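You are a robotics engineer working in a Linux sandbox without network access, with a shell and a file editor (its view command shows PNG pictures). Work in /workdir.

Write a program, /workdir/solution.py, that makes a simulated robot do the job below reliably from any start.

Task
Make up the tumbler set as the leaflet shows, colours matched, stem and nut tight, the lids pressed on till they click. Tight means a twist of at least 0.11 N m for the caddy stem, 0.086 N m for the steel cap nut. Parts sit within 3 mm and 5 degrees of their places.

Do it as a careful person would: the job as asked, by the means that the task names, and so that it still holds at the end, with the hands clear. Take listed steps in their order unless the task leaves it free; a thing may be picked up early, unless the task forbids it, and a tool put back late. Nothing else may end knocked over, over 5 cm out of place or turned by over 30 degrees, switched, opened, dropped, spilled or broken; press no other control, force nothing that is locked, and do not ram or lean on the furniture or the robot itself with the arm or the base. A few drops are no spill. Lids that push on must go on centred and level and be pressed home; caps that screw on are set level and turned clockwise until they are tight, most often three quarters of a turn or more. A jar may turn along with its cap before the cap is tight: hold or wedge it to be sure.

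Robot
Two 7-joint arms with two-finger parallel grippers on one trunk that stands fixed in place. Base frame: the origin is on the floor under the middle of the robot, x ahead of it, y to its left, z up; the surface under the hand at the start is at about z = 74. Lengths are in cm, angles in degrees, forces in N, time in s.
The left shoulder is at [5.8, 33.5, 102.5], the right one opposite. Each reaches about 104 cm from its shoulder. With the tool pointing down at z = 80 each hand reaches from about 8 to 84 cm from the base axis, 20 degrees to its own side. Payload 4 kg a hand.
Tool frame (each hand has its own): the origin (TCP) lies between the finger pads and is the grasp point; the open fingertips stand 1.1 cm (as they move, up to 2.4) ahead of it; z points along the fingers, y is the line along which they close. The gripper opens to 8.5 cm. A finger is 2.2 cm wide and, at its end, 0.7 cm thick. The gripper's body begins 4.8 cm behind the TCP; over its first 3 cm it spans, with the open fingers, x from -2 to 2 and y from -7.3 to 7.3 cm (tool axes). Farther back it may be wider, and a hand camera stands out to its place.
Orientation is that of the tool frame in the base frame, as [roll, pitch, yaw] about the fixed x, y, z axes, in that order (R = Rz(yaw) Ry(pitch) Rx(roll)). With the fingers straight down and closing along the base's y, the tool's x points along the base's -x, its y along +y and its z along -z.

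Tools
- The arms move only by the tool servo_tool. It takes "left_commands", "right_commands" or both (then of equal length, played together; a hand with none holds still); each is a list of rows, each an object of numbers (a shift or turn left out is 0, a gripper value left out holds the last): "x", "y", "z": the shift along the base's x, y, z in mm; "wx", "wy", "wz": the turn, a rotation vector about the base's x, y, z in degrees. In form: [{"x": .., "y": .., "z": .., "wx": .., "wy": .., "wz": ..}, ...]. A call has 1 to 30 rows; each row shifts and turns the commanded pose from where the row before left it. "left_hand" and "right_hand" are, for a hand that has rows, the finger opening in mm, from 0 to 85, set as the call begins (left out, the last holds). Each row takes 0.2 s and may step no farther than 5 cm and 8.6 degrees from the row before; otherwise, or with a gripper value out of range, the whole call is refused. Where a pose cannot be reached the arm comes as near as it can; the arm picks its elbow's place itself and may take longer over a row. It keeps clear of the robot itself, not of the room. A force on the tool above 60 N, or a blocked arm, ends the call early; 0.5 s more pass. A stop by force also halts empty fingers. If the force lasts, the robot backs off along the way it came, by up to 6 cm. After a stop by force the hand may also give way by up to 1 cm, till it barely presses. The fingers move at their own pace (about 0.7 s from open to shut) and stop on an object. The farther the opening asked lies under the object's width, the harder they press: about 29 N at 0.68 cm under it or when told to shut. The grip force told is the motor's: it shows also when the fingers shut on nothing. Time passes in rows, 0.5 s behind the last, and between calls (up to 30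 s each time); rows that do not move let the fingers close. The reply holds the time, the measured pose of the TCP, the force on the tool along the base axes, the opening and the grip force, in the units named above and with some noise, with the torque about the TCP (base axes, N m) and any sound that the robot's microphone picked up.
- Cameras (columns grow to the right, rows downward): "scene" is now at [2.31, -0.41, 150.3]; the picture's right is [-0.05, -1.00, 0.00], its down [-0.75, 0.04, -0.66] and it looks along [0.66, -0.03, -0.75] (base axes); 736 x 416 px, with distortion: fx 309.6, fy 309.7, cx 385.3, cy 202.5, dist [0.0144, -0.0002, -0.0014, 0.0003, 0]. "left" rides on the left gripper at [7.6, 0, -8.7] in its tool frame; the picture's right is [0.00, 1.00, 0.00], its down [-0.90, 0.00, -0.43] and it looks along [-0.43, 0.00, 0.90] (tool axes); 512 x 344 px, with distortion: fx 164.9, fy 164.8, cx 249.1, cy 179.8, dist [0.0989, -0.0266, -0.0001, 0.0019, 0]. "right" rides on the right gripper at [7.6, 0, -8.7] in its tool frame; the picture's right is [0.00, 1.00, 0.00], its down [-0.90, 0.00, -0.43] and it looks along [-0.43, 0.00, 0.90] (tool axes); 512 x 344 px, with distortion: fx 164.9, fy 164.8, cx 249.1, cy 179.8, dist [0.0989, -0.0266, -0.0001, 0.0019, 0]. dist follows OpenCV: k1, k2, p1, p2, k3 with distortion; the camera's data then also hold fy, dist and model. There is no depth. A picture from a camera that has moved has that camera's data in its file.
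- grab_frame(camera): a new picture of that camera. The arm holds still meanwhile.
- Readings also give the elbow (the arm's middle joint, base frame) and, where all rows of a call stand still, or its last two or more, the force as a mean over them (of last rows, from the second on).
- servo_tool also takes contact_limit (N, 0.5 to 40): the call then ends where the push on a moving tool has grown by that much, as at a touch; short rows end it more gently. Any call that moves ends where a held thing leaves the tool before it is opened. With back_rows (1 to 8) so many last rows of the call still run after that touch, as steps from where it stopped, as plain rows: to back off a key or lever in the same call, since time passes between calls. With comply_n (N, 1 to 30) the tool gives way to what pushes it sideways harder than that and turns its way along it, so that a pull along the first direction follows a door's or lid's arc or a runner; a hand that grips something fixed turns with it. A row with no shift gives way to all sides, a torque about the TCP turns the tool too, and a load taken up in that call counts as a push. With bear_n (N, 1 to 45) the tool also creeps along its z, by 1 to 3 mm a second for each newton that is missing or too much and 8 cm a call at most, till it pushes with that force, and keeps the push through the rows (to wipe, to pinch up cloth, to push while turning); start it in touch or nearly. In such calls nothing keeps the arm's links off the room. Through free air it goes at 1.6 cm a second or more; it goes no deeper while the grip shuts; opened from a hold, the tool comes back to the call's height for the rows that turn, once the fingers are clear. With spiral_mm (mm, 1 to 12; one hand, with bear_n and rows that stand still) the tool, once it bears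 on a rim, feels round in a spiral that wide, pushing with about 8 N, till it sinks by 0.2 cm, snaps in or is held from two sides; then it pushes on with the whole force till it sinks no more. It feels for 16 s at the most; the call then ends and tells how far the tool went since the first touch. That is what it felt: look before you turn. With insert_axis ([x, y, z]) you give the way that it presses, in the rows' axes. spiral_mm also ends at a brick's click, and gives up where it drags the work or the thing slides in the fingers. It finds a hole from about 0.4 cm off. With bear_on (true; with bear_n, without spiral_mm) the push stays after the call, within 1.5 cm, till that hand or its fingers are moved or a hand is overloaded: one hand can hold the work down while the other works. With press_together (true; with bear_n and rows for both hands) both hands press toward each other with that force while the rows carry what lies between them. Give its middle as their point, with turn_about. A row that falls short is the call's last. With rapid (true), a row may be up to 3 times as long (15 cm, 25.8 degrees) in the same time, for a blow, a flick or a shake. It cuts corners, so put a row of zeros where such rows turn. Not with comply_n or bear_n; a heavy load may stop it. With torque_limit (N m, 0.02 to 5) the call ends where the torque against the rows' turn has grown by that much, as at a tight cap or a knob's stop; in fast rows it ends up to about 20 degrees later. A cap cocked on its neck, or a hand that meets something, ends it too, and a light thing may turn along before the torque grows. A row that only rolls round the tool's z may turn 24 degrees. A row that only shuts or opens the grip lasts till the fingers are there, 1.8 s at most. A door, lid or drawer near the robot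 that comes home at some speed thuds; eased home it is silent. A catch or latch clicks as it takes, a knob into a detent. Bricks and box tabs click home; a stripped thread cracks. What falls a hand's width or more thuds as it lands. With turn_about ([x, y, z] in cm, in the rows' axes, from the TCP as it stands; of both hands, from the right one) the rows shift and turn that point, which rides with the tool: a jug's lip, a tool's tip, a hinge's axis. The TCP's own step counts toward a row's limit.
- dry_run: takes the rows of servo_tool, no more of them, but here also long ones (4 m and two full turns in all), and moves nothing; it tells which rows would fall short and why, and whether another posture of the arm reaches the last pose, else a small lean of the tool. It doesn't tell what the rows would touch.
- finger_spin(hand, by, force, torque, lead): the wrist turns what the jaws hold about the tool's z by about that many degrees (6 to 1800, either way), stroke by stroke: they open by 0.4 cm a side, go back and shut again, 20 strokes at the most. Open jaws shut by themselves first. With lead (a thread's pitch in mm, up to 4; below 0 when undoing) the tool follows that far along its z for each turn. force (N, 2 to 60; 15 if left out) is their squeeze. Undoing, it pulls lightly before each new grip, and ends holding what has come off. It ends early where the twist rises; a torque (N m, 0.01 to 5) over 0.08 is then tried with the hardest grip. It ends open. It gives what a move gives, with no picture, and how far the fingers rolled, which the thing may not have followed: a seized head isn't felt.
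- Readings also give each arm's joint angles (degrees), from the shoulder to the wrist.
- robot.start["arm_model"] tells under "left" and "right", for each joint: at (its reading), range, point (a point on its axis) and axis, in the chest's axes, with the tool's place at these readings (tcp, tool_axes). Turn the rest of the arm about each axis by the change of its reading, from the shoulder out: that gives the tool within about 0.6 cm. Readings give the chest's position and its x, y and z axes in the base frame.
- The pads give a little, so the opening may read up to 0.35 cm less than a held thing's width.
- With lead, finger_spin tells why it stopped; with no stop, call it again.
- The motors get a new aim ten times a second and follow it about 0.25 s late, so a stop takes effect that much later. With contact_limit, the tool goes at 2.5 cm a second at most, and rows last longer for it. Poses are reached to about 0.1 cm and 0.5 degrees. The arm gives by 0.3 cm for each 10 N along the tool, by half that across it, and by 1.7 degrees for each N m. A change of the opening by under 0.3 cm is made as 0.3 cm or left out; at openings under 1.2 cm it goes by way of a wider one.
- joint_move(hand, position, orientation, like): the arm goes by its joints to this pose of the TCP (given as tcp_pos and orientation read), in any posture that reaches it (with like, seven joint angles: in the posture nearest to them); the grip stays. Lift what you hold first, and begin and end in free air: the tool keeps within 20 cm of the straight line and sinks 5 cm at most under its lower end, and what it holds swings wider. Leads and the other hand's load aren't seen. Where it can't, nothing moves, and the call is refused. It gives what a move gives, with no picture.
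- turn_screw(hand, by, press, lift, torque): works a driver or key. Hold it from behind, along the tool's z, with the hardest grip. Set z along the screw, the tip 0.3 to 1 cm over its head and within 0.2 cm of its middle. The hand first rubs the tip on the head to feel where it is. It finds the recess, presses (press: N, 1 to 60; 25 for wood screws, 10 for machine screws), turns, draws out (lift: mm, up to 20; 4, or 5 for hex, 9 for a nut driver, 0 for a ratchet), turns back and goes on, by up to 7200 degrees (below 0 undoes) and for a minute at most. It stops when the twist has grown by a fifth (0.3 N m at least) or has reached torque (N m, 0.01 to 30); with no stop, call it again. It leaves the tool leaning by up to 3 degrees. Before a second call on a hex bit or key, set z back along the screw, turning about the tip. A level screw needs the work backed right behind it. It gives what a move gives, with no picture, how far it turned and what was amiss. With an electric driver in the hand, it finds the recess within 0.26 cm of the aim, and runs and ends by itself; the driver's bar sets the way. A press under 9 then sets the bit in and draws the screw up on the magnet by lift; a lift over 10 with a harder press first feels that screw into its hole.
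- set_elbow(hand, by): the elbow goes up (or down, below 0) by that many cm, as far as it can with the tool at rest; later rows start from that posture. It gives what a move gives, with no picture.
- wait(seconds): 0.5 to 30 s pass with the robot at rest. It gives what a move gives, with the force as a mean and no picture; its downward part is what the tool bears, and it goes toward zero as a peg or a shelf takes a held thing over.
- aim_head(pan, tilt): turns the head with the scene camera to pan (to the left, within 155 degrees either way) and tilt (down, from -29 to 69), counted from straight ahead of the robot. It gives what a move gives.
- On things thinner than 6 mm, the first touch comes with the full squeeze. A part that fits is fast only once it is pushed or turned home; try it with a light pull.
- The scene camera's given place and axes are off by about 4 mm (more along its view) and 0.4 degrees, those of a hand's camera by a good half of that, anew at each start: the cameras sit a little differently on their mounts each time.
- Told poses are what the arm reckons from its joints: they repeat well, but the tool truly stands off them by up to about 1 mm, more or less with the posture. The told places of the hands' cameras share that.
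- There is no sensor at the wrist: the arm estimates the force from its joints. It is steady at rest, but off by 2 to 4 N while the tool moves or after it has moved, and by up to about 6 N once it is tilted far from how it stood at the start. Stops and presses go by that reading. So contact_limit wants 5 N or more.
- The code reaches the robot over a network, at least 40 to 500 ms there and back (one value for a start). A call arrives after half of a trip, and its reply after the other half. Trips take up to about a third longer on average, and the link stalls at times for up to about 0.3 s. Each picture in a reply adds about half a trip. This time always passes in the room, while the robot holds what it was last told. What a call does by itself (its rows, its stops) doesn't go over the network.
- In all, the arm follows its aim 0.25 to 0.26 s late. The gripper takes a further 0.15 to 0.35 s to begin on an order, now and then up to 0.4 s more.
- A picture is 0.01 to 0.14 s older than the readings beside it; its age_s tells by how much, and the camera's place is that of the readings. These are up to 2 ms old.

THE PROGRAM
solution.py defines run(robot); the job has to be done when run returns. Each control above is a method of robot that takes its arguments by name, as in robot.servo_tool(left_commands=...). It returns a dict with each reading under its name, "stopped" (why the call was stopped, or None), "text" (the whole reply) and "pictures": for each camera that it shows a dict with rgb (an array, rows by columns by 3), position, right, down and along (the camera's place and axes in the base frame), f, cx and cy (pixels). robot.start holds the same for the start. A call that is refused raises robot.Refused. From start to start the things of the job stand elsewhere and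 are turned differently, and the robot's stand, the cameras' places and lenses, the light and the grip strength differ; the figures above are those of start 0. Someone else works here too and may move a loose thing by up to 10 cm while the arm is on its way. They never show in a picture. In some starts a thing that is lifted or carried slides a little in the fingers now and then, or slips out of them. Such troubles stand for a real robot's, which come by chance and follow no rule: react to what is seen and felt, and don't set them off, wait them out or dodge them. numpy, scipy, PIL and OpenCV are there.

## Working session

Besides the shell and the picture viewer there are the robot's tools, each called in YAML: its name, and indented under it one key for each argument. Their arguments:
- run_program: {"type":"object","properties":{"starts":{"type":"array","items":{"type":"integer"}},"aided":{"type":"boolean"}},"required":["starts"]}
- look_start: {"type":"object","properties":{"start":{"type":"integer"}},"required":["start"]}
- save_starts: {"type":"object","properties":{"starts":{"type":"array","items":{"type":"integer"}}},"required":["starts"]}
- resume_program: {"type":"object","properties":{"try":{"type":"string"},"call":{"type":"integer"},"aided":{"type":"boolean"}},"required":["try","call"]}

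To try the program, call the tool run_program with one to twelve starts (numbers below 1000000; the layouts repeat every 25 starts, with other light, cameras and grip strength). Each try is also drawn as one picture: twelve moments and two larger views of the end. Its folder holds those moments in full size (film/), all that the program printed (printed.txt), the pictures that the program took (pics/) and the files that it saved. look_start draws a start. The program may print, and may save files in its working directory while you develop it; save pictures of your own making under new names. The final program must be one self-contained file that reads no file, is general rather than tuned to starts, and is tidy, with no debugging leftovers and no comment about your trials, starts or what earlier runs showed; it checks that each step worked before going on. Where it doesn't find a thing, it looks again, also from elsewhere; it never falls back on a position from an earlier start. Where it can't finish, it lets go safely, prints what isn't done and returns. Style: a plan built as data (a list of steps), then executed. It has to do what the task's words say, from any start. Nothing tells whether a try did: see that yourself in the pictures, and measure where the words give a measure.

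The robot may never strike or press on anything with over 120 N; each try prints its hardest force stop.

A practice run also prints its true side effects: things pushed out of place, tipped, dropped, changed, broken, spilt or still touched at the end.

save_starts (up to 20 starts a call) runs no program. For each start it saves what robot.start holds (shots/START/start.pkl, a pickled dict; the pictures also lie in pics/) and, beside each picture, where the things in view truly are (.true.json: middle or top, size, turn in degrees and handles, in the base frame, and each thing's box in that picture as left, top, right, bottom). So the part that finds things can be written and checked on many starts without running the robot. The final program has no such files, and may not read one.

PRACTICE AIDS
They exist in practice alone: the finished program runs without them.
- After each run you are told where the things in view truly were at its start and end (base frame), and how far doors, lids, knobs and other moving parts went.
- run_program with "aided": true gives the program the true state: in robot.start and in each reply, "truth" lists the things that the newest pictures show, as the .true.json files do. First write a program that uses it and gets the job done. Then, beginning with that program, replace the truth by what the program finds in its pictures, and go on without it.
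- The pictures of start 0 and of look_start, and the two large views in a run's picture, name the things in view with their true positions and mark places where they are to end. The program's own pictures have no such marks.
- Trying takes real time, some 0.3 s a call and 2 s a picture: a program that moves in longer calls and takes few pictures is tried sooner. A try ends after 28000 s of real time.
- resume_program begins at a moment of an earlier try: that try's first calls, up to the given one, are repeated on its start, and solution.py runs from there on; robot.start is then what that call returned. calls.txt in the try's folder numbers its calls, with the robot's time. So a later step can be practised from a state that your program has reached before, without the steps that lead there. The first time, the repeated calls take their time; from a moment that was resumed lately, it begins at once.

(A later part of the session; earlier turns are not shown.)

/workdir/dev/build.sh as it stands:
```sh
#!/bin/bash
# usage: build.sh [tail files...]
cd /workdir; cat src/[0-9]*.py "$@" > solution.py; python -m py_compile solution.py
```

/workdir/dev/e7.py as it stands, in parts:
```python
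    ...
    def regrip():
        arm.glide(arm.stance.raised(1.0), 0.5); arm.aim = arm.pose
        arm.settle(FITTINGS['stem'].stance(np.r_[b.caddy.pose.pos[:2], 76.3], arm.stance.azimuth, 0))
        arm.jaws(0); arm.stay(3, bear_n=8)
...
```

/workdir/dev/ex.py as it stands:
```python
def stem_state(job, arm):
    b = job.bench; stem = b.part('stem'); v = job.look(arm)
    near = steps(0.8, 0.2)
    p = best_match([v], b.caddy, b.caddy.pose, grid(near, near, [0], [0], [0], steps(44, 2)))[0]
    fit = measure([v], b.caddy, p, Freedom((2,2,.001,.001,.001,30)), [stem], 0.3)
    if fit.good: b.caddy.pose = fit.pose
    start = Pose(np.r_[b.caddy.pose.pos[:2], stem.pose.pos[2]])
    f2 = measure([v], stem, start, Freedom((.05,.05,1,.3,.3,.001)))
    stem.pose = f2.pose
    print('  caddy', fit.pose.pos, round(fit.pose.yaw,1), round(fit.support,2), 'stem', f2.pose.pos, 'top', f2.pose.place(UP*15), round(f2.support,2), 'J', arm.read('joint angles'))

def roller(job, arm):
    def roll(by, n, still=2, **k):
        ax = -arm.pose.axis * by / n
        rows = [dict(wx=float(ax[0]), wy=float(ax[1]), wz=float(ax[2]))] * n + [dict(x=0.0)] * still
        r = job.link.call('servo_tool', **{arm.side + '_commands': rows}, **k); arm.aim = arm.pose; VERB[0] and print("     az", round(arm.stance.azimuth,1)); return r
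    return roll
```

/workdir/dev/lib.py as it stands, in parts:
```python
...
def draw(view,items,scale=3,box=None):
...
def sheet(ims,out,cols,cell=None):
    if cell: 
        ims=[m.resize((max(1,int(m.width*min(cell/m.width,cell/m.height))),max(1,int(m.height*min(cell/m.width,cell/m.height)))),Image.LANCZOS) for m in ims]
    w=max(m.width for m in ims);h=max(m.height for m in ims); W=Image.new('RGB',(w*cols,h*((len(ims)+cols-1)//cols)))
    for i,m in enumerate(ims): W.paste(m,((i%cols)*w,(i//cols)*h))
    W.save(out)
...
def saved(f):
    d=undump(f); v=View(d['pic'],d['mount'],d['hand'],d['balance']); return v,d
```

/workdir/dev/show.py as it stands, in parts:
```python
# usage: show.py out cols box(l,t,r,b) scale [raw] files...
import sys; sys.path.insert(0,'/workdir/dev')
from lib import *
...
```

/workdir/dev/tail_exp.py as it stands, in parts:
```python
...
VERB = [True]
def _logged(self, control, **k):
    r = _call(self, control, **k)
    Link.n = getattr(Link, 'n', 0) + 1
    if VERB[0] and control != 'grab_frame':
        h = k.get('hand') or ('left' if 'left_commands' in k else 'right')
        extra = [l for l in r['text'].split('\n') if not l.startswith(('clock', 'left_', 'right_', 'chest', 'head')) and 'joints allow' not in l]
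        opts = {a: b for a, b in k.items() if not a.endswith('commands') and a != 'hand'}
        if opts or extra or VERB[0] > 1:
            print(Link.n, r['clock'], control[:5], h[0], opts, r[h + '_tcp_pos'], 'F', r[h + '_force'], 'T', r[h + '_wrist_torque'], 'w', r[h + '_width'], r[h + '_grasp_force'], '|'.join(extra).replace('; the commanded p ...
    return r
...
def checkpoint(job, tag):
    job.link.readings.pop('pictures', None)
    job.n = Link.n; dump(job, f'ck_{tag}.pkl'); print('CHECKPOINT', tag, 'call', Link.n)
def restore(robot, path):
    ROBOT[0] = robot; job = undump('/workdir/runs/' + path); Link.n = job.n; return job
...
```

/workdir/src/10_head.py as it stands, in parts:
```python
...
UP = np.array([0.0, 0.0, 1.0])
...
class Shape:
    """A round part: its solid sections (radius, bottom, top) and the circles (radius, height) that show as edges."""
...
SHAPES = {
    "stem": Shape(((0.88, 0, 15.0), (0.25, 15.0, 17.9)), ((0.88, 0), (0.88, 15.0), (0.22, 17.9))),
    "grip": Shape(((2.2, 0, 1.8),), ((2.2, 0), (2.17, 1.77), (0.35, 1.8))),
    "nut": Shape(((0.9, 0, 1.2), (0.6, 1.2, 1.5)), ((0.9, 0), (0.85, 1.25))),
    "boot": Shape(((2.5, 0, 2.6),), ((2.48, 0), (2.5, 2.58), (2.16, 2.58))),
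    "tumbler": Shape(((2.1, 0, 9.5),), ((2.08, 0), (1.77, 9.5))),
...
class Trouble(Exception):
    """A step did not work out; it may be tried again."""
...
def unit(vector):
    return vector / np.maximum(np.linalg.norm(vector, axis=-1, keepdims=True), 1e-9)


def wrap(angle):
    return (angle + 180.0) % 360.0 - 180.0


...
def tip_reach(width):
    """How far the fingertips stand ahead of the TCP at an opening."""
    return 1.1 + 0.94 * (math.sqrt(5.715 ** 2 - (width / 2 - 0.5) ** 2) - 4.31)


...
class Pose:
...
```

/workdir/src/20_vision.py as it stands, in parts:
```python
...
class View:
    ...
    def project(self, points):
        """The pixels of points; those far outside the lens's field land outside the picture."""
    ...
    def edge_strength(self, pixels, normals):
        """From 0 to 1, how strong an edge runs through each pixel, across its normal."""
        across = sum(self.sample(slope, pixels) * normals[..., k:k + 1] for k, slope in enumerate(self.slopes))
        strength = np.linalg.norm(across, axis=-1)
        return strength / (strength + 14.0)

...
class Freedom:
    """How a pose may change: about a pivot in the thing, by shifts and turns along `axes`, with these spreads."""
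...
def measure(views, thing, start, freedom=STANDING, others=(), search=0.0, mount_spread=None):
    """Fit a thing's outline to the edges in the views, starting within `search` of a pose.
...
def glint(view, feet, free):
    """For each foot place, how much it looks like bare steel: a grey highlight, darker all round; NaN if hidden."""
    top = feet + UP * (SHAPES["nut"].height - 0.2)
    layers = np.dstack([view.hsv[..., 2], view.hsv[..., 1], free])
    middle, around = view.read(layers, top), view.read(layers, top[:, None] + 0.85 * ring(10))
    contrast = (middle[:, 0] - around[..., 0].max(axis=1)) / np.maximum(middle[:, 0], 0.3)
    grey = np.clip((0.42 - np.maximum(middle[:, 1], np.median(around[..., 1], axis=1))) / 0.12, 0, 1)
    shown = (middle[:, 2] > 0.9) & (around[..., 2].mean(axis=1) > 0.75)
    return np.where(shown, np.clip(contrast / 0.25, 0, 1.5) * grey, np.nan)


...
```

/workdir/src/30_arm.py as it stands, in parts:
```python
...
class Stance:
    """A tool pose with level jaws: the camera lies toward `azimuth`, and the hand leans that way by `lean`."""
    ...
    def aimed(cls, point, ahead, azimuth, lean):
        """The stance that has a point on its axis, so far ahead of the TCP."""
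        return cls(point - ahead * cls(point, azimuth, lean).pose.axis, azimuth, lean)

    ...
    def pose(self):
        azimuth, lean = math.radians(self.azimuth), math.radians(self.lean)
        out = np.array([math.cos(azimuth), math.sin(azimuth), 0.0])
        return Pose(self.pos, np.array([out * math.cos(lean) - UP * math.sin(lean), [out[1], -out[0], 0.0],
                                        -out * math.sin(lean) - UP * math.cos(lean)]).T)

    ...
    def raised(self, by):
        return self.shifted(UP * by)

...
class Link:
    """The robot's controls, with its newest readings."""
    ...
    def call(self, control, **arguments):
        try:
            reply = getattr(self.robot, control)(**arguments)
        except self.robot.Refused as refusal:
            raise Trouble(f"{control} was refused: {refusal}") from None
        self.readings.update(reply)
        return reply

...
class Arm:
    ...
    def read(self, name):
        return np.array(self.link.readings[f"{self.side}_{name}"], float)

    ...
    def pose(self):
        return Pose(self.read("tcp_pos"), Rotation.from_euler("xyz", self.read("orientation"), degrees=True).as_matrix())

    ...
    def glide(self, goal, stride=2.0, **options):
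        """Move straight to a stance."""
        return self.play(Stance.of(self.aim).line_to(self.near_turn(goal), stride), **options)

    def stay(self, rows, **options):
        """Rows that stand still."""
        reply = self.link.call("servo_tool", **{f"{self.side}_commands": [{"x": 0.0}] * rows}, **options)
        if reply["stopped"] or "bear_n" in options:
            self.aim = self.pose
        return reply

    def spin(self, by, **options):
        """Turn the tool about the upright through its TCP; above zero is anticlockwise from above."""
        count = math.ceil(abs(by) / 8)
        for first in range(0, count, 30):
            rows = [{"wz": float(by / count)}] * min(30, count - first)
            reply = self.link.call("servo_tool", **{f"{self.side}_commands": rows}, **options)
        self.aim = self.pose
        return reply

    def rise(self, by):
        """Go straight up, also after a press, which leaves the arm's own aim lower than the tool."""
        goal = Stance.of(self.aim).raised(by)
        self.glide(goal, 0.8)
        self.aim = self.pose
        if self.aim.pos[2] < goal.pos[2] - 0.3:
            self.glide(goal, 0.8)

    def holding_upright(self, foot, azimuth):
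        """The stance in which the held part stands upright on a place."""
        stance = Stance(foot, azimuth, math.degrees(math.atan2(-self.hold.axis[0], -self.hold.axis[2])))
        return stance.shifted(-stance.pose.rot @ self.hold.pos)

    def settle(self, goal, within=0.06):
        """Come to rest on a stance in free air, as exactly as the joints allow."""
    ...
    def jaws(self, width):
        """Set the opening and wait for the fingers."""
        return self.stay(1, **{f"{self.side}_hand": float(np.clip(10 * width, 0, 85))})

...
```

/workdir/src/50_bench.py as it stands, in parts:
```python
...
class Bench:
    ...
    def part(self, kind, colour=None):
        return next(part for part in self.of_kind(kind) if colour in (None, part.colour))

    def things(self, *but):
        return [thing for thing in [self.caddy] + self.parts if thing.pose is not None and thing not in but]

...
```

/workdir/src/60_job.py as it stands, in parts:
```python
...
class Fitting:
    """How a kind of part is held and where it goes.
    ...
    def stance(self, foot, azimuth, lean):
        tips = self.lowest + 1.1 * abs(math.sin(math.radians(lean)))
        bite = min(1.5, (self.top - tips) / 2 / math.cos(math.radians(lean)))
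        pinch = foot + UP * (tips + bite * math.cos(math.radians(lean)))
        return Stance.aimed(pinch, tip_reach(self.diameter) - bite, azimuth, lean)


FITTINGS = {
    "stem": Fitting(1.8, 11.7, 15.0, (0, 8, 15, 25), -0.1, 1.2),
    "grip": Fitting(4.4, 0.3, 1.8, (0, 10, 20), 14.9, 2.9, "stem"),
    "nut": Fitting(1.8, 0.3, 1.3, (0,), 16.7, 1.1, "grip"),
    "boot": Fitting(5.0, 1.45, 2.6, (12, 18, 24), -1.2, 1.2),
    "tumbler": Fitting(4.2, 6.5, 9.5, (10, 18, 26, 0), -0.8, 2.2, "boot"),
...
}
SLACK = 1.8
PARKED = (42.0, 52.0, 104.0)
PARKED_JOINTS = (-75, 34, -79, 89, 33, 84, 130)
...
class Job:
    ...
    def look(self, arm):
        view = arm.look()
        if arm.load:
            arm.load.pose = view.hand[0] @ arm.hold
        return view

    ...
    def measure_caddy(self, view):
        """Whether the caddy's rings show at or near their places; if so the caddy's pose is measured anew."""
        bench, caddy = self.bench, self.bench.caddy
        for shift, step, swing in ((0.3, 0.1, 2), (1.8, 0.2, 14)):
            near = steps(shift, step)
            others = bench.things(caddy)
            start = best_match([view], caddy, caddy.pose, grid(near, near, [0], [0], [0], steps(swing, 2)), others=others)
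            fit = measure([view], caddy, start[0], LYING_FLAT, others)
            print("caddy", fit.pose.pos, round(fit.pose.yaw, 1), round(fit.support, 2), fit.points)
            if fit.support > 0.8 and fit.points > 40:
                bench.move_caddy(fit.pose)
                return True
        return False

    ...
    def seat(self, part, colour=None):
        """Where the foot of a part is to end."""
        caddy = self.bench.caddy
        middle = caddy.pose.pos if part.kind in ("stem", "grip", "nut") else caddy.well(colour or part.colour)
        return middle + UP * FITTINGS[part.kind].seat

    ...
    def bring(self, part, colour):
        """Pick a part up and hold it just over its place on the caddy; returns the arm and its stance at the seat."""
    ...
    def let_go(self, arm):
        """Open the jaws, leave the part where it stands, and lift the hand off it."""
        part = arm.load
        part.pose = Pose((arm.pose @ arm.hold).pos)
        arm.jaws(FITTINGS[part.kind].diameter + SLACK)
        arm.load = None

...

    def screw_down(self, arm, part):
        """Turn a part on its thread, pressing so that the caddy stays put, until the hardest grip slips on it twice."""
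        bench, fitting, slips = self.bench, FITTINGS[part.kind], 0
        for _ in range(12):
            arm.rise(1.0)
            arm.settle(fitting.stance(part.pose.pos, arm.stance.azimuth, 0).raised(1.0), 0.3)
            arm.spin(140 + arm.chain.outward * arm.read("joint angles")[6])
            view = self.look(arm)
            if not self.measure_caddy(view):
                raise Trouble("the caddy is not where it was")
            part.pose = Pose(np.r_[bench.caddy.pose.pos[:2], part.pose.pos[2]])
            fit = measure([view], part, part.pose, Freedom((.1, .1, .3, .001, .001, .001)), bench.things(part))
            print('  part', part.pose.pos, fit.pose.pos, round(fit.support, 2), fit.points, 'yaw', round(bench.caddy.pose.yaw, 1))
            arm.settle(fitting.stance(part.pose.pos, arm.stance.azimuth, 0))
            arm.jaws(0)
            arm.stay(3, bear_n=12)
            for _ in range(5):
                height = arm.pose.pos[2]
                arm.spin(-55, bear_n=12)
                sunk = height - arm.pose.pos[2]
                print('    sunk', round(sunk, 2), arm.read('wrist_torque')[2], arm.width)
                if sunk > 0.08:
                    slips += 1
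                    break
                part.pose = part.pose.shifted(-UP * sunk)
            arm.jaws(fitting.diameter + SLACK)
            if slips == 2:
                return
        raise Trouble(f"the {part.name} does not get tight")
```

View /tmp/a.png

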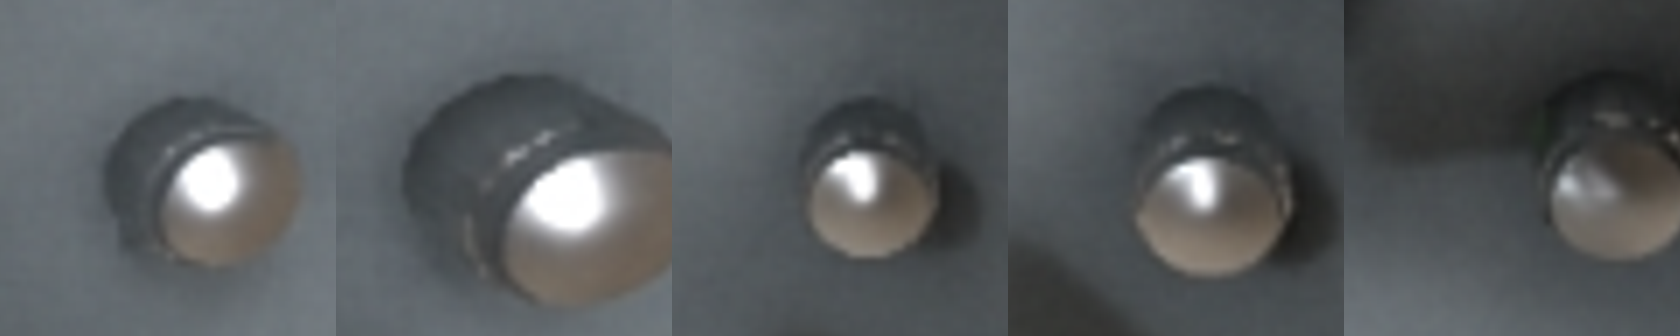

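```bash
cd /workdir && cat > /tmp/n.py <<'E'
import sys; sys.path.insert(0,'/workdir/dev')
from lib import *
from scipy.optimize import differential_evolution
vs=[]
for f in ['018_start4/v182','018_start4/v188','020_start4/v212','020_start4/v214','020_start4/v216']:
    v,d=saved(f'/workdir/runs/{f}.pkl'); nut=d['bench'].part('nut'); vs.append(v)
p0=nut.pose.pos
def pts(v,q):
    x,y,r,h,rd,zd=q; f=p0+[x,y,0]; out=[]
    b=np.arctan2(*(v.eye-f)[[1,0]])
    a=b+np.radians(np.linspace(-80,80,20)); sp=np.c_[np.cos(a),np.sin(a),0*a]
    out.append((f+r*sp,np.cross(UP,sp)))
    a=b+np.radians(np.linspace(-110,110,20)); sp=np.c_[np.cos(a),np.sin(a),0*a]
    out.append((f+r*sp+UP*h,np.cross(UP,sp)))
    c=f+UP*zd; e=unit(v.eye-c); u=unit(UP-e*e[2]); w=np.cross(e,u); a=np.radians(np.linspace(-70,70,20))[:,None]
    out.append((c+rd*(u*np.cos(a)+w*np.sin(a))+e*rd*rd/np.linalg.norm(v.eye-c),-u*np.sin(a)+w*np.cos(a)))
    return out
def cost(q,k=(0,1,2)):
    s=0
    for v in vs:
        o=pts(v,q)
        for i in k:
            P,T=o[i]; px=v.project(P); al=unit(v.project(P+.01*T)-px); s+=v.edge_strength(px,al[:,::-1]*[1,-1]).mean()
    return -s/len(vs)
r=differential_evolution(cost,[(-.6,.6),(-.6,.6),(.75,1.05),(.7,1.6),(.5,.95),(.8,1.8)],seed=1,maxiter=40,popsize=12,tol=1e-4); print(r.x,[cost(r.x,(i,)) for i in range(3)])
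ims=[]
for v in vs:
    im=draw(v,[],7); d=ImageDraw.Draw(im)
    for P,_ in pts(v,r.x):
        for u,w in (v.project(P)+.5)*7: d.rectangle([u-1,w-1,u+1,w+1],fill=(255,0,0))
    c=v.project(p0+[*r.x[:2],1])*7; ims.append(im.crop((c[0]-160,c[1]-160,c[0]+160,c[1]+160)))
sheet(ims,'/tmp/a.png',5)
E
python /tmp/n.py
```

```text
[ 0.31 -0.02  0.81  1.6   0.51  0.85] [np.float64(-0.3650386585697098), np.float64(-0.47103929594036015), np.float64(-0.6234774947679376)]
```

View /tmp/a.png

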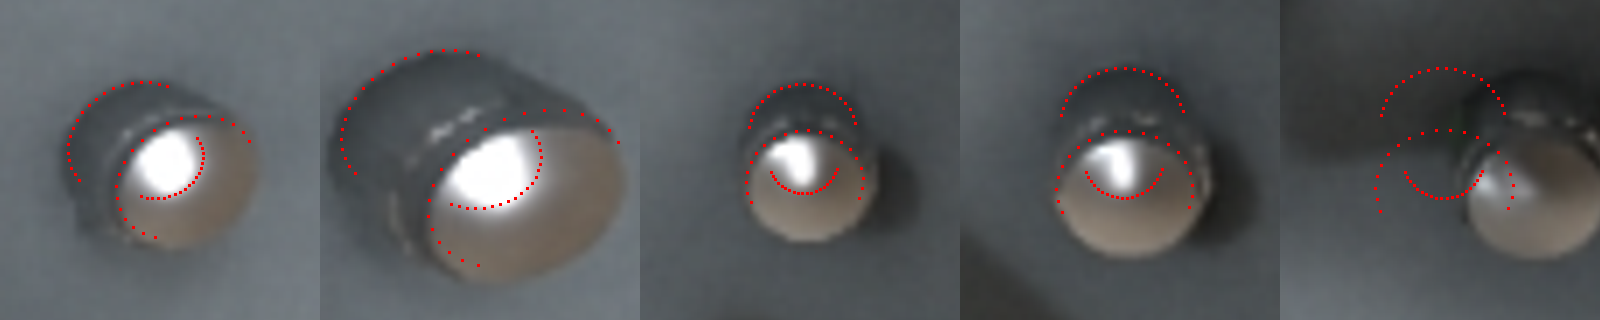

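```bash
cd /workdir && sed -i "s/,'020_start4\/v216'//; s/(.75,1.05),(.7,1.6),(.5,.95),(.8,1.8)/(.75,1.05),(.9,1.45),(.68,.95),(1.1,1.9)/; s/im=draw(v,\[\],7); /v.image=np.clip((v.image-30)*2.2,0,255); im=draw(v,[],9); /; s/+.5)\*7/+.5)*9/; s/1\])\*7/1])*9/; s/160/210/g; s/a.png',5/a.png',4/" /tmp/n.py; python /tmp/n.py
```

```text
[ 0.36 -0.15  0.93  1.45  0.91  1.18] [np.float64(-0.46348879371140306), np.float64(-0.40529717181181313), np.float64(-0.5142938226254032)]
```

View /tmp/a.png

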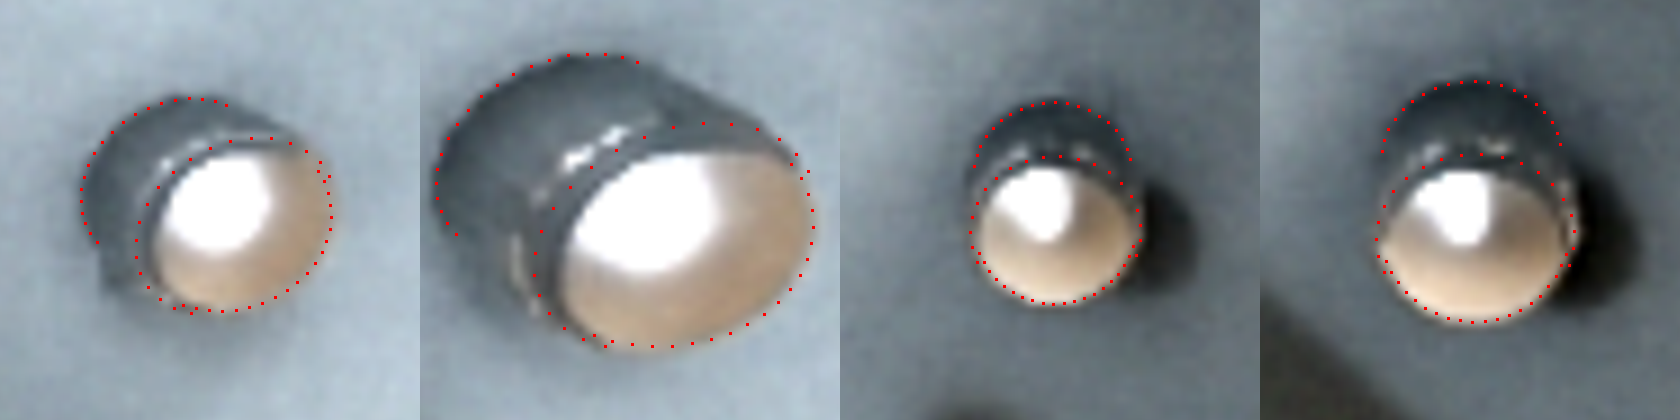

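```bash
cd /workdir && python - <<'E'
s=open('/tmp/n.py').read()
a=s.index("    a=b+np.radians(np.linspace(-110"); b=s.index("    return out")
s=s[:a]+"""    a=b+np.radians(np.linspace(-180,180,30)); sp=np.c_[np.cos(a),np.sin(a),0*a]
    out.append((f+rd*sp+UP*zd,np.cross(UP,sp))); out.append(out[-1])
"""+s[b:]
s=s.replace("(.68,.95),(1.1,1.9)","(.68,.95),(1.3,2.1)").replace("(-.6,.6),(-.6,.6),(.75,1.05)","(.2,.6),(-.3,.1),(.88,1.0)")
open('/tmp/n2.py','w').write(s)
E
python /tmp/n2.py
```

```text
[ 0.35 -0.14  0.97  1.14  0.81  1.64] [np.float64(-0.4814829447434685), np.float64(-0.5676394729970305), np.float64(-0.5676394729970305)]
```

View /tmp/a.png

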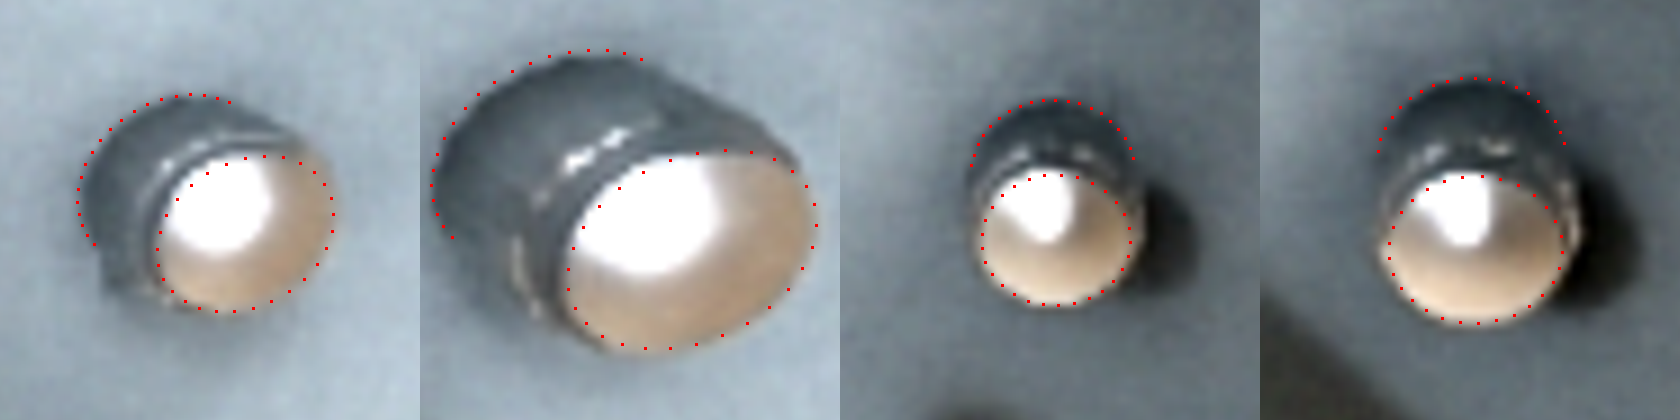

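```bash
cd /workdir && python - <<'E'
p='src/10_head.py'; s=open(p).read()
s=s.replace('"nut": Shape(((0.9, 0, 1.2), (0.6, 1.2, 1.5)), ((0.9, 0), (0.85, 1.25)))','"nut": Shape(((0.93, 0, 1.25), (0.8, 1.25, 1.65)), ((0.95, 0), (0.81, 1.65)))')
open(p,'w').write(s)
p='src/20_vision.py'; s=open(p).read()
s=s.replace('top = feet + UP * (SHAPES["nut"].height - 0.2)','top = feet + UP * (SHAPES["nut"].height - 0.4)')
open(p,'w').write(s)
p='src/60_job.py'; s=open(p).read()
s=s.replace('"nut": Fitting(1.8, 0.3, 1.3, (0,), 16.7, 1.1, "grip")','"nut": Fitting(1.86, 0.4, 1.3, (0,), 16.7, 1.1, "grip")')
open(p,'w').write(s)
E
cat > dev/e13.py <<'E'
def run(robot):
    job = restore(robot, '020_start4/ck_grip.pkl'); b = job.bench; VERB[0] = 1
    nut = b.part('nut')
    arm, seated = job.bring(nut, None); print(arm.side, seated, arm.hold.pos, arm.hold.axis)
    checkpoint(job, 'nut_over')
    arm.glide(seated, 0.2, contact_limit=6); job.look(arm)
    job.let_go(arm); nut.fitted = True; print(nut.pose.pos)
    VERB[0] = 0
    job.screw_down(arm, nut); print(nut.pose.pos); nut.pose = Pose(job.seat(nut))
    arm.rise(4); job.measure_caddy(job.look(arm))
    checkpoint(job, 'nut')
E
sed -i "s/    if VERB\[0\] and control != 'grab_frame':/    if control != 'grab_frame' and (VERB[0] or r['stopped'] or 'sound' in r['text'] or 'reach' in r['text']):/" dev/tail_exp.py
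dev/build.sh dev/tail_exp.py dev/ex.py dev/e13.py
```

```text
(no output)
```

resume_program:
  try: "020_start4"
  call: 207

```text
start 4: the program crashed; ended at 769 s after 214 calls; force stops 0; side effects: none; picture: runs/021_start4/film.png
truly, at the start (base frame, cm): tumbler caddy middle [67.6, 0.0, 75.6], turned -90.0 degrees; teal silicone boot middle [66.7, 38.4, 75.9], turned 71.0 degrees; teal tumbler middle [68.4, 25.5, 79.3], turned -90.0 degrees; steel straw middle [74.1, -17.6, 81.7], turned -94.0 degrees; orange silicone boot middle [53.4, 33.5, 75.9], turned -90.0 degrees; orange tumbler middle [76.1, 25.5, 79.3], turned -90.0 degrees; steel straw middle [73.7, -22.8, 81.7], turned -94.0 degrees; green silicone boot middle [60.9, 22.5, 75.9], turned -90.0 degrees; green tumbler middle [55.1, 40.6, 79.3], turned 6.0 degrees; steel straw middle [73.4, -28.0, 81.7], turned -94.0 degrees; purple silicone boot middle [53.5, 24.8, 75.9], turned 165.0 degrees; purple tumbler middle [74.9, 34.6, 79.3], turned 20.0 degrees; steel straw middle [73.0, -33.1, 81.7], turned -94.0 degrees; round caddy grip middle [57.5, -38.8, 75.5], turned 134.0 degrees; teal tumbler lid middle [65.7, -30.0, 75.4], turned 153.0 degrees; orange tumbler lid middle [61.0, -18.1, 75.4], turned -94.0 degrees
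truly, at the end (base frame, cm): tumbler caddy middle [57.6, 2.0, 75.6], turned -106.0 degrees; teal silicone boot middle [66.7, 38.4, 75.9], turned 71.0 degrees; teal tumbler middle [68.4, 25.5, 79.3], turned -90.0 degrees; steel straw middle [74.1, -17.6, 81.7], turned -94.0 degrees; orange silicone boot middle [53.4, 33.5, 75.9], turned -90.0 degrees; orange tumbler middle [76.1, 25.5, 79.3], turned -90.0 degrees; steel straw middle [73.7, -22.8, 81.7], turned -94.0 degrees; green silicone boot middle [60.9, 22.5, 75.9], turned -90.0 degrees; green tumbler middle [55.1, 40.6, 79.3], turned 6.0 degrees; purple silicone boot middle [53.5, 24.8, 75.9], turned 165.0 degrees; purple tumbler middle [74.9, 34.6, 79.3], turned 20.0 degrees; round caddy grip middle [57.5, 2.0, 92.0], turned 150.0 degrees; teal tumbler lid middle [65.7, -30.0, 75.4], turned 153.0 degrees; orange tumbler lid middle [61.0, -18.1, 75.4], turned -94.0 degrees; green tumbler lid middle [53.1, -17.6, 75.4], turned -94.0 degrees; purple tumbler lid middle [50.9, -27.4, 75.4], turned -12.0 degrees
.79] 0.6 25 yaw -5.0
    sunk 0.03 -0.03 2.0
    sunk 0.02 -0.02 2.0
    sunk 0.03 -0.09 2.0
    sunk 0.03 -0.02 2.0
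    sunk 0.04 -0.15 2.0
caddy [57.51  0.71 76.2 ] -5.0 1.0 159
  part [57.51  0.71 92.62] [57.51  0.74 92.6 ] 0.6 25 yaw -5.0
    sunk 0.03 -0.23 1.97
    sunk 0.0 -0.11 1.91
    sunk 0.0 -0.11 1.91
    sunk 0.0 -0.16 1.91
    sunk 0.0 -0.1 1.91
caddy [57.52  0.71 76.2 ] -5.1 1.0 159
  part [57.52  0.71 92.59] [57.52  0.73 92.63] 0.64 25 yaw -5.1
    sunk 0.04 -0.1 2.0
    sunk 0.01 -0.19 1.97
    sunk 0.01 0.02 1.97
    sunk 0.0 -0.13 1.97
    sunk -0.01 -0.2 1.97
caddy [57.51  0.74 76.2 ] -5.2 1.0 159
  part [57.51  0.74 92.54] [57.51  0.75 92.6 ] 0.56 25 yaw -5.2
    sunk 0.03 -0.24 2.0
    sunk 0.0 0.0 2.0
    sunk 0.01 0.02 2.0
    sunk 0.0 -0.11 1.97
    sunk 0.0 0.12 1.91
caddy [57.51  0.75 76.2 ] -5.1 1.0 160
  part [57.51  0.75 92.5 ] [57.5   0.73 92.53] 0.65 23 yaw -5.1
    sunk 0.01 -0.07 2.0
    sunk 0.0 0.08 1.88
    sunk -0.02 -0.07 2.0
    sunk 0.0 0.31 1.91
    sunk 0.02 0.24 1.97
caddy [57.73  1.03 76.2 ] -8.5 0.3 157
caddy [57.65  2.12 76.2 ] -15.5 0.95 159
  part [57.65  2.12 92.49] [57.66  2.11 92.62] 0.44 18 yaw -15.5
    sunk -1.21 -0.15 1.68
    sunk -0.04 0.07 1.68
385 699.1 servo r {'bear_n': 12} [57.53, 1.89, 97.16] F [-0.6, -1.3, 1.6] T [0.05, 0.25, -0.22] w 0.0 18.6 stopped in row 7 (right hand): the held thing left the tool; the commanded pose is now the measured one
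    sunk -0.51 -0.22 0.0
    sunk 0.01 -0.08 0.0
    sunk 0.0 -0.19 0.0
caddy [57.61  2.1  76.2 ] -15.5 1.0 158
  part [57.61  2.1  94.24] [57.56  2.09 94.12] 0.59 41 yaw -15.5
    sunk 0.0 -0.18 0.0
    sunk 0.0 -0.14 0.0
    sunk 0.0 -0.11 0.0
    sunk 0.0 -0.28 0.0
    sunk 0.0 -0.13 0.0
caddy [57.6   2.11 76.2 ] -15.5 1.0 158
  part [57.6   2.11 94.24] [57.56  2.09 94.17] 0.49 41 yaw -15.5
    sunk 0.0 -0.19 0.0
    sunk 0.0 -0.06 0.0
    sunk 0.0 -0.07 0.0
    sunk 0.0 -0.37 0.0
    sunk 0.0 -0.19 0.0
Traceback (most recent call last):
  File "solution.py", line 1495, in run
    job.screw_down(arm, nut); print(nut.pose.pos); nut.pose = Pose(job.seat(nut))
    ~~~~~~~~~~~~~~^^^^^^^^^^
  File "solution.py", line 1426, in screw_down
    raise Trouble(f"the {part.name} does not get tight")
<run_path>.Trouble: the nut does not get tight
```

```bash
cd /workdir; grep -v "^caddy" runs/021_start4/printed.txt | head -52 | cut -c1-190; ls runs/021_start4/v*
```

```text
208 367.3 servo r {'right_hand': 85.0} [57.39, 0.56, 97.42] F [0.7, -0.6, -0.2] T [0.06, 0.42, -0.36] w 8.53 0.1 
209 368.9 set_e r {'by': 3.4365437420563296} [57.39, 0.57, 97.44] F [0.8, -0.3, 0.0] T [0.03, 0.34, -0.29] w 8.53 0.1 
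213 376.8 servo r {'right_hand': 36.6} [64.78, -35.94, 81.39] F [0.3, 0.0, 0.5] T [-0.23, 0.14, -0.15] w 3.65 0.0 
214 378.8 servo r {'contact_limit': 10} [65.18, -36.07, 77.9] F [0.7, 0.0, 0.1] T [-0.05, 0.28, 0.08] w 3.65 0.2 
218 384.6 servo r {'right_hand': 0.0} [65.2, -36.15, 77.37] F [1.0, -0.4, 0.6] T [0.06, 0.38, -0.03] w 1.97 29.2 
load nut 0.77 31 [ 0.12  0.01 -0.  ] 0.14
222 389.6 set_e r {'by': -3.460803303005278} [65.16, -36.14, 81.32] F [-0.1, -1.3, 0.1] T [0.03, 0.11, -0.13] w 1.97 29.1 
224 398.3 joint r {'position': [48.0, -22.0, 101.0], 'orientation': [180.0, 0.0, 180.0], 'like': [-24.49882456553663, 31.787686882286984, -63.02260981354884, 88.66165526659768, 28.7645008090
load nut 0.93 28 [ 0.01  0.01 -0.01] 0.09
right Stance(pos=array([57.4 ,  0.63, 95.68]), azimuth=180.0, lean=0.2256862642441704) [-0.1   0.02  2.78] [-0. -0. -1.]
CHECKPOINT nut_over call 228
229 406.7 servo r {'contact_limit': 6} [57.43, 0.59, 96.25] F [-0.5, -1.2, 2.4] T [0.16, -0.19, -0.03] w 1.91 28.8 stopped in row 8 (right hand): the force on the tool changed by as much as 
231 408.5 servo r {'right_hand': 36.6} [57.43, 0.59, 96.25] F [-0.5, -1.0, 2.0] T [0.15, -0.2, -0.04] w 3.65 0.0 
[57.54  0.61 93.47]
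  part [57.49  0.69 93.47] [57.48  0.67 93.52] 0.62 40 yaw -4.9
    sunk 0.08 -0.22 1.91
    sunk 0.05 -0.09 1.91
    sunk 0.03 -0.18 1.91
    sunk 0.04 -0.02 1.91
    sunk 0.04 -0.21 1.88
  part [57.49  0.67 93.23] [57.49  0.63 93.44] 0.6 40 yaw -5.0
    sunk 0.03 -0.17 1.91
    sunk 0.03 -0.15 1.91
    sunk 0.03 -0.17 1.91
    sunk 0.03 -0.05 1.88
    sunk 0.04 -0.06 1.88
  part [57.48  0.69 93.07] [57.48  0.66 93.34] 0.71 41 yaw -5.0
    sunk 0.03 -0.09 2.0
    sunk 0.02 -0.18 2.0
    sunk 0.04 -0.3 2.0
    sunk 0.03 0.01 2.0
    sunk 0.01 -0.06 2.0
  part [57.48  0.69 92.94] [57.49  0.66 93.26] 0.66 41 yaw -5.0
    sunk 0.05 -0.12 1.91
    sunk 0.04 -0.03 1.91
    sunk 0.03 0.01 1.91
    sunk 0.02 -0.15 1.91
    sunk 0.03 -0.09 1.91
  part [57.51  0.68 92.77] [57.5   0.67 92.79] 0.6 25 yaw -5.0
    sunk 0.03 -0.03 2.0
    sunk 0.02 -0.02 2.0
    sunk 0.03 -0.09 2.0
    sunk 0.03 -0.02 2.0
    sunk 0.04 -0.15 2.0
  part [57.51  0.71 92.62] [57.51  0.74 92.6 ] 0.6 25 yaw -5.0
    sunk 0.03 -0.23 1.97
    sunk 0.0 -0.11 1.91
    sunk 0.0 -0.11 1.91
    sunk 0.0 -0.16 1.91
    sunk 0.0 -0.1 1.91
  part [57.52  0.71 92.59] [57.52  0.73 92.63] 0.64 25 yaw -5.1
    sunk 0.04 -0.1 2.0
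runs/021_start4/v212.pkl
runs/021_start4/v219.pkl
runs/021_start4/v227.pkl
runs/021_start4/v230.pkl
runs/021_start4/v235.pkl
runs/021_start4/v251.pkl
runs/021_start4/v266.pkl
runs/021_start4/v283.pkl
runs/021_start4/v299.pkl
runs/021_start4/v314.pkl
runs/021_start4/v331.pkl
runs/021_start4/v347.pkl
runs/021_start4/v362.pkl
runs/021_start4/v377.pkl
runs/021_start4/v394.pkl
runs/021_start4/v411.pkl
```

```bash
cd /workdir
sed -i "s/    if control != 'grab_frame' and (VERB\[0\] or r\['stopped'\] or 'sound' in r\['text'\] or 'reach' in r\['text'\]):/    if control != 'grab_frame':/; s/        if opts or extra or VERB\[0\] > 1:/        if control == 'joint_move': opts = {}\n        if (opts and VERB[0]) or extra or VERB[0] > 1:/" dev/tail_exp.py
cat > dev/e14.py <<'E'
def strokes(job, arm, part, n, limit, press, tips):
    bench, fitting = job.bench, FITTINGS[part.kind]
    for k in range(n):
        arm.rise(1.0)
        arm.spin(155 + arm.chain.outward * arm.read("joint angles")[6])
        view = job.look(arm); job.measure_caddy(view)
        part.pose = Pose(np.r_[bench.caddy.pose.pos[:2], part.pose.pos[2]])
        fit = measure([view], part, part.pose, Freedom((.03, .03, .3, .001, .001, .001)), bench.things(part)); part.pose = fit.pose
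        st = Stance.aimed(job.seat(part) + UP * tips, tip_reach(fitting.diameter), arm.stance.azimuth, 0)
        arm.settle(st); arm.spin(-16)
        arm.jaws(0); arm.stay(3, bear_n=press)
        a, z, t = arm.stance.azimuth, arm.pose.pos[2], arm.read('wrist_torque')[2]
        r = arm.spin(-240, bear_n=press, torque_limit=limit)
        print(k, 'foot', fit.pose.pos[2].round(2), round(fit.support, 2), 'turned', round((a - arm.stance.azimuth) % 360), 'sunk', round(z - arm.pose.pos[2], 2), t, arm.read('wrist_torque')[2], arm.width, 'call', Link.n)
        arm.jaws(fitting.diameter + SLACK)
def run(robot):
    job = restore(robot, '021_start4/ck_nut_over.pkl'); b = job.bench; VERB[0] = 0; arm = job.arms[1]
    nut = b.part('nut')
    arm.glide(arm.holding_upright(job.seat(nut), 180), 0.2, contact_limit=6)
    job.let_go(arm); nut.fitted = True
    strokes(job, arm, nut, 12, 0.22, 8, 0.5)
    checkpoint(job, 'nut12')
E
dev/build.sh dev/tail_exp.py dev/ex.py dev/e14.py
```

```text
(no output)
```

resume_program:
  try: "021_start4"
  call: 228

```text
start 4: the program ran to its end; ended at 673 s after 131 calls; force stops 0; side effects: none; picture: runs/022_start4/film.png
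truly, at the start (base frame, cm): tumbler caddy middle [67.6, 0.0, 75.6], turned -90.0 degrees; teal silicone boot middle [66.7, 38.4, 75.9], turned 71.0 degrees; teal tumbler middle [68.4, 25.5, 79.3], turned -90.0 degrees; steel straw middle [74.1, -17.6, 81.7], turned -94.0 degrees; orange silicone boot middle [53.4, 33.5, 75.9], turned -90.0 degrees; orange tumbler middle [76.1, 25.5, 79.3], turned -90.0 degrees; steel straw middle [73.7, -22.8, 81.7], turned -94.0 degrees; green silicone boot middle [60.9, 22.5, 75.9], turned -90.0 degrees; green tumbler middle [55.1, 40.6, 79.3], turned 6.0 degrees; steel straw middle [73.4, -28.0, 81.7], turned -94.0 degrees; purple silicone boot middle [53.5, 24.8, 75.9], turned 165.0 degrees; purple tumbler middle [74.9, 34.6, 79.3], turned 20.0 degrees; steel straw middle [73.0, -33.1, 81.7], turned -94.0 degrees; round caddy grip middle [57.5, -38.8, 75.5], turned 134.0 degrees; teal tumbler lid middle [65.7, -30.0, 75.4], turned 153.0 degrees; orange tumbler lid middle [61.0, -18.1, 75.4], turned -94.0 degrees
truly, at the end (base frame, cm): tumbler caddy middle [57.5, 0.7, 75.6], turned -95.0 degrees; teal silicone boot middle [66.7, 38.4, 75.9], turned 71.0 degrees; teal tumbler middle [68.4, 25.5, 79.3], turned -90.0 degrees; steel straw middle [74.1, -17.6, 81.7], turned -94.0 degrees; orange silicone boot middle [53.4, 33.5, 75.9], turned -90.0 degrees; orange tumbler middle [76.1, 25.5, 79.3], turned -90.0 degrees; steel straw middle [73.7, -22.8, 81.7], turned -94.0 degrees; green silicone boot middle [60.9, 22.5, 75.9], turned -90.0 degrees; green tumbler middle [55.1, 40.6, 79.3], turned 6.0 degrees; steel straw middle [73.4, -28.0, 81.7], turned -94.0 degrees; purple silicone boot middle [53.5, 24.8, 75.9],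 turned 165.0 degrees; purple tumbler middle [74.9, 34.6, 79.3], turned 20.0 degrees; steel straw middle [73.0, -33.1, 81.7], turned -94.0 degrees; round caddy grip middle [57.5, 0.7, 92.0], turned -137.0 degrees; teal tumbler lid middle [65.7, -30.0, 75.4], turned 153.0 degrees; orange tumbler lid middle [61.0, -18.1, 75.4], turned -94.0 degrees
n the tool changed by as much as was asked
caddy [57.55  0.71 76.2 ] -4.9 1.0 157
0 foot 93.52 0.65 turned 240 sunk 0.09 -0.19 -0.16 1.88 call 239
caddy [57.5   0.69 76.2 ] -4.9 1.0 160
1 foot 93.45 0.72 turned 240 sunk 0.07 -0.05 -0.03 1.91 call 249
caddy [57.5   0.71 76.2 ] -4.8 1.0 158
2 foot 93.37 0.7 turned 240 sunk 0.06 0.01 -0.13 2.0 call 262
caddy [57.52  0.68 76.2 ] -4.9 1.0 159
3 foot 93.31 0.65 turned 240 sunk 0.07 -0.15 -0.16 1.91 call 273
caddy [57.52  0.69 76.2 ] -4.9 1.0 159
4 foot 93.24 0.55 turned 240 sunk 0.06 -0.11 0.02 1.97 call 284
caddy [57.54  0.69 76.2 ] -4.9 1.0 160
5 foot 93.19 0.61 turned 240 sunk 0.13 -0.23 -0.1 1.97 call 296
caddy [57.53  0.7  76.2 ] -4.9 1.0 160
309 579.9 servo r {'bear_n': 8, 'torque_limit': 0.22} [57.51, 0.63, 95.88] F [-2.0, -0.1, 1.0] T [-0.2, -0.25, 0.01] w 1.91 28.4 stopped in row 4 (right hand): the torque grew by the amount asked; the commanded pose is now the measured one
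6 foot 93.14 0.71 turned 24 sunk 0.01 -0.25 0.01 1.91 call 309
caddy [57.52  0.71 76.2 ] -4.9 1.0 161
318 596.6 servo r {'bear_n': 8, 'torque_limit': 0.22} [57.49, 0.64, 95.76] F [0.9, -1.9, 0.9] T [0.15, 0.24, -0.15] w 1.91 29.2 stopped in row 21 (right hand): the torque grew by the amount asked; the commanded pose is now the measured one
7 foot 93.13 0.8 turned 156 sunk 0.08 -0.18 -0.15 1.91 call 318
caddy [57.51  0.71 76.2 ] -4.9 1.0 158
8 foot 93.08 0.6 turned 240 sunk 0.1 0.0 -0.04 1.91 call 327
caddy [57.53  0.68 76.2 ] -4.9 1.0 160
340 639.4 servo r {'bear_n': 8, 'torque_limit': 0.22} [57.54, 0.64, 95.74] F [-0.8, -0.4, 1.7] T [0.04, 0.21, -0.05] w 2.0 28.9 stopped in row 3 (right hand): the torque grew by the amount asked; the commanded pose is now the measured one
9 foot 93.03 0.56 turned 19 sunk 0.0 -0.29 -0.05 2.0 call 340
caddy [57.51  0.72 76.2 ] -4.9 1.0 162
349 653.7 servo r {'bear_n': 8, 'torque_limit': 0.22} [57.52, 0.63, 95.75] F [1.1, -2.5, 0.2] T [0.21, 0.22, -0.1] w 2.0 28.7 stopped in row 13 (right hand): the torque grew by the amount asked; the commanded pose is now the measured one
10 foot 93.04 0.78 turned 92 sunk 0.04 -0.12 -0.1 2.0 call 349
caddy [57.53  0.74 76.2 ] -4.9 1.0 160
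358 671.2 servo r {'bear_n': 8, 'torque_limit': 0.22} [57.52, 0.67, 95.72] F [-1.2, -0.6, 1.2] T [-0.01, 0.05, -0.23] w 1.91 28.7 stopped in row 25 (right hand): the torque grew by the amount asked; the commanded pose is now the measured one
11 foot 93.02 0.67 turned 193 sunk 0.09 -0.06 -0.23 1.91 call 358
CHECKPOINT nut12 call 359
```

```bash
cd /workdir && head -14 runs/022_start4/printed.txt | cut -c1-150
```

```text
229 406.7 servo r {'contact_limit': 6} [57.45, 0.63, 96.24] F [-0.4, -1.1, 2.0] T [0.16, -0.15, -0.1] w 1.97 28.3 stopped in row 8 (right hand): the f
caddy [57.55  0.71 76.2 ] -4.9 1.0 157
0 foot 93.52 0.65 turned 240 sunk 0.09 -0.19 -0.16 1.88 call 239
caddy [57.5   0.69 76.2 ] -4.9 1.0 160
1 foot 93.45 0.72 turned 240 sunk 0.07 -0.05 -0.03 1.91 call 249
caddy [57.5   0.71 76.2 ] -4.8 1.0 158
2 foot 93.37 0.7 turned 240 sunk 0.06 0.01 -0.13 2.0 call 262
caddy [57.52  0.68 76.2 ] -4.9 1.0 159
3 foot 93.31 0.65 turned 240 sunk 0.07 -0.15 -0.16 1.91 call 273
caddy [57.52  0.69 76.2 ] -4.9 1.0 159
4 foot 93.24 0.55 turned 240 sunk 0.06 -0.11 0.02 1.97 call 284
caddy [57.54  0.69 76.2 ] -4.9 1.0 160
5 foot 93.19 0.61 turned 240 sunk 0.13 -0.23 -0.1 1.97 call 296
caddy [57.53  0.7  76.2 ] -4.9 1.0 160
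```

```bash
cd /workdir
python - <<'E'
p='src/60_job.py'; s=open(p).read()
a=s.index('    def screw_down')
s=s[:a]+'''    def regrip(self, arm, part):
        """Wind the open hand back, and take the part on the caddy's middle again, upright and pressing on it."""
        fitting = FITTINGS[part.kind]
        arm.rise(1.0)
        arm.glide(fitting.stance(self.seat(part), arm.stance.azimuth, 0).raised(1.1))
        arm.spin(145 + arm.chain.outward * arm.read("joint angles")[6])
        self.find_caddy_again(arm)
        arm.settle(fitting.stance(self.seat(part), arm.stance.azimuth, 0).raised(0.1))
        arm.jaws(0)
        if abs(arm.width - fitting.diameter) > 0.3:
            raise Trouble(f"the {part.name} is not on its thread")
        arm.stay(3, bear_n=SCREW_PRESS)

    def find_caddy_again(self, arm):
        if not self.measure_caddy(self.look(arm)):
            raise Trouble("the caddy is not where it was")

    def screw_down(self, arm, part):
        """Turn a part on its thread until it is tight.

        The wrist's torque reading is too rough for that. But it takes about twice the asked twist to make the
        pressed-down caddy turn along, or to make the hardest grip slip, at which the hand sinks along the part.
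        """
        caddy, (pitch, free_run), turned = self.bench.caddy, THREADS[part.kind], 0.0
        for _ in range(16):
            self.regrip(arm, part)
            yaw, stroke, heights = caddy.pose.yaw, 0.0, [arm.pose.pos[2]]
            tight = False
            while stroke < STROKE - 15 and not tight:
                step, azimuth = min(max(free_run - turned - stroke, 20), STROKE - stroke), arm.stance.azimuth
                if step > 20:
                    arm.spin(-step, bear_n=SCREW_PRESS, torque_limit=0.4)
                else:
                    arm.spin(-step, 4.0, bear_n=SCREW_PRESS, torque_limit=0.25)
                stroke += max((azimuth - arm.stance.azimuth + 5) % 360 - 5, 2)
                heights = heights[-5:] if step <= 20 else []
                heights.append(arm.pose.pos[2] + pitch * stroke / 360)
                self.find_caddy_again(arm)
                print("   turned", round(turned + stroke), round(heights[0] - heights[-1], 2), round(wrap(yaw - caddy.pose.yaw), 1), arm.read("wrist_torque")[2], arm.width)
                tight = wrap(yaw - caddy.pose.yaw) > 4 or heights[0] - heights[-1] > 0.15
            arm.jaws(FITTINGS[part.kind].diameter + SLACK)
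            turned += stroke
            if tight:
                return
        raise Trouble(f"the {part.name} does not get tight")
'''
s=s.replace('''SLACK = 1.8
''','''THREADS = {"stem": (0.125, 1200), "nut": (0.1, 1900)}  # pitch, and the degrees for which the thread surely runs free
SCREW_PRESS = 8.0
STROKE = 270.0
SLACK = 1.8
''')
s=s.replace('''            print("caddy", fit.pose.pos, round(fit.pose.yaw, 1), round(fit.support, 2), fit.points)
''','''            fit.support < 0.9 and print("caddy", fit.pose.pos, round(fit.pose.yaw, 1), round(fit.support, 2), fit.points)
''')
s=s.replace('((0.3, 0.1, 2), (1.8, 0.2, 14))','((0.3, 0.1, 2), (1.8, 0.2, 24))').replace('Fitting(1.86, 0.4, 1.3','Fitting(1.94, 0.4, 1.3')
open(p,'w').write(s)
p='src/30_arm.py'; s=open(p).read()
a=s.index('    def spin'); b=s.index('    def rise')
s=s[:a]+'''    def spin(self, by, pace=8.0, **options):
        """Turn the tool about the upright through its TCP; above zero is anticlockwise from above."""
        count = math.ceil(abs(by) / pace)
        for first in range(0, count, 30):
            rows = [{"wz": float(by / count)}] * min(30, count - first)
            if self.link.call("servo_tool", **{f"{self.side}_commands": rows}, **options)["stopped"]:
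                break
        self.aim = self.pose

'''+s[b:]
open(p,'w').write(s)
E
cat > dev/e15.py <<'E'
def run(robot):
    job = restore(robot, '021_start4/ck_nut_over.pkl'); b = job.bench; VERB[0] = 0; arm = job.arms[1]
    nut = b.part('nut')
    arm.glide(arm.holding_upright(job.seat(nut), 180), 0.2, contact_limit=6)
    job.let_go(arm); nut.fitted = True
    job.screw_down(arm, nut); nut.pose = Pose(job.seat(nut))
    arm.rise(1.5); v = job.look(arm); job.measure_caddy(v); print(measure([v], nut, nut.pose, Freedom((.03, .03, .3, .001, .001, .001)), b.things(nut)))
    arm.rise(2.5)
    checkpoint(job, 'nut')
    boot = b.part('boot', 'purple')
    arm, seated = job.bring(boot, None); print(arm.side, seated, arm.hold.pos, arm.hold.axis)
    checkpoint(job, 'boot_over'); VERB[0] = 1
    arm.glide(seated.raised(-0.3), 0.2, contact_limit=6); job.look(arm)
E
dev/build.sh dev/tail_exp.py dev/ex.py dev/e15.py
```

```text
(no output)
```

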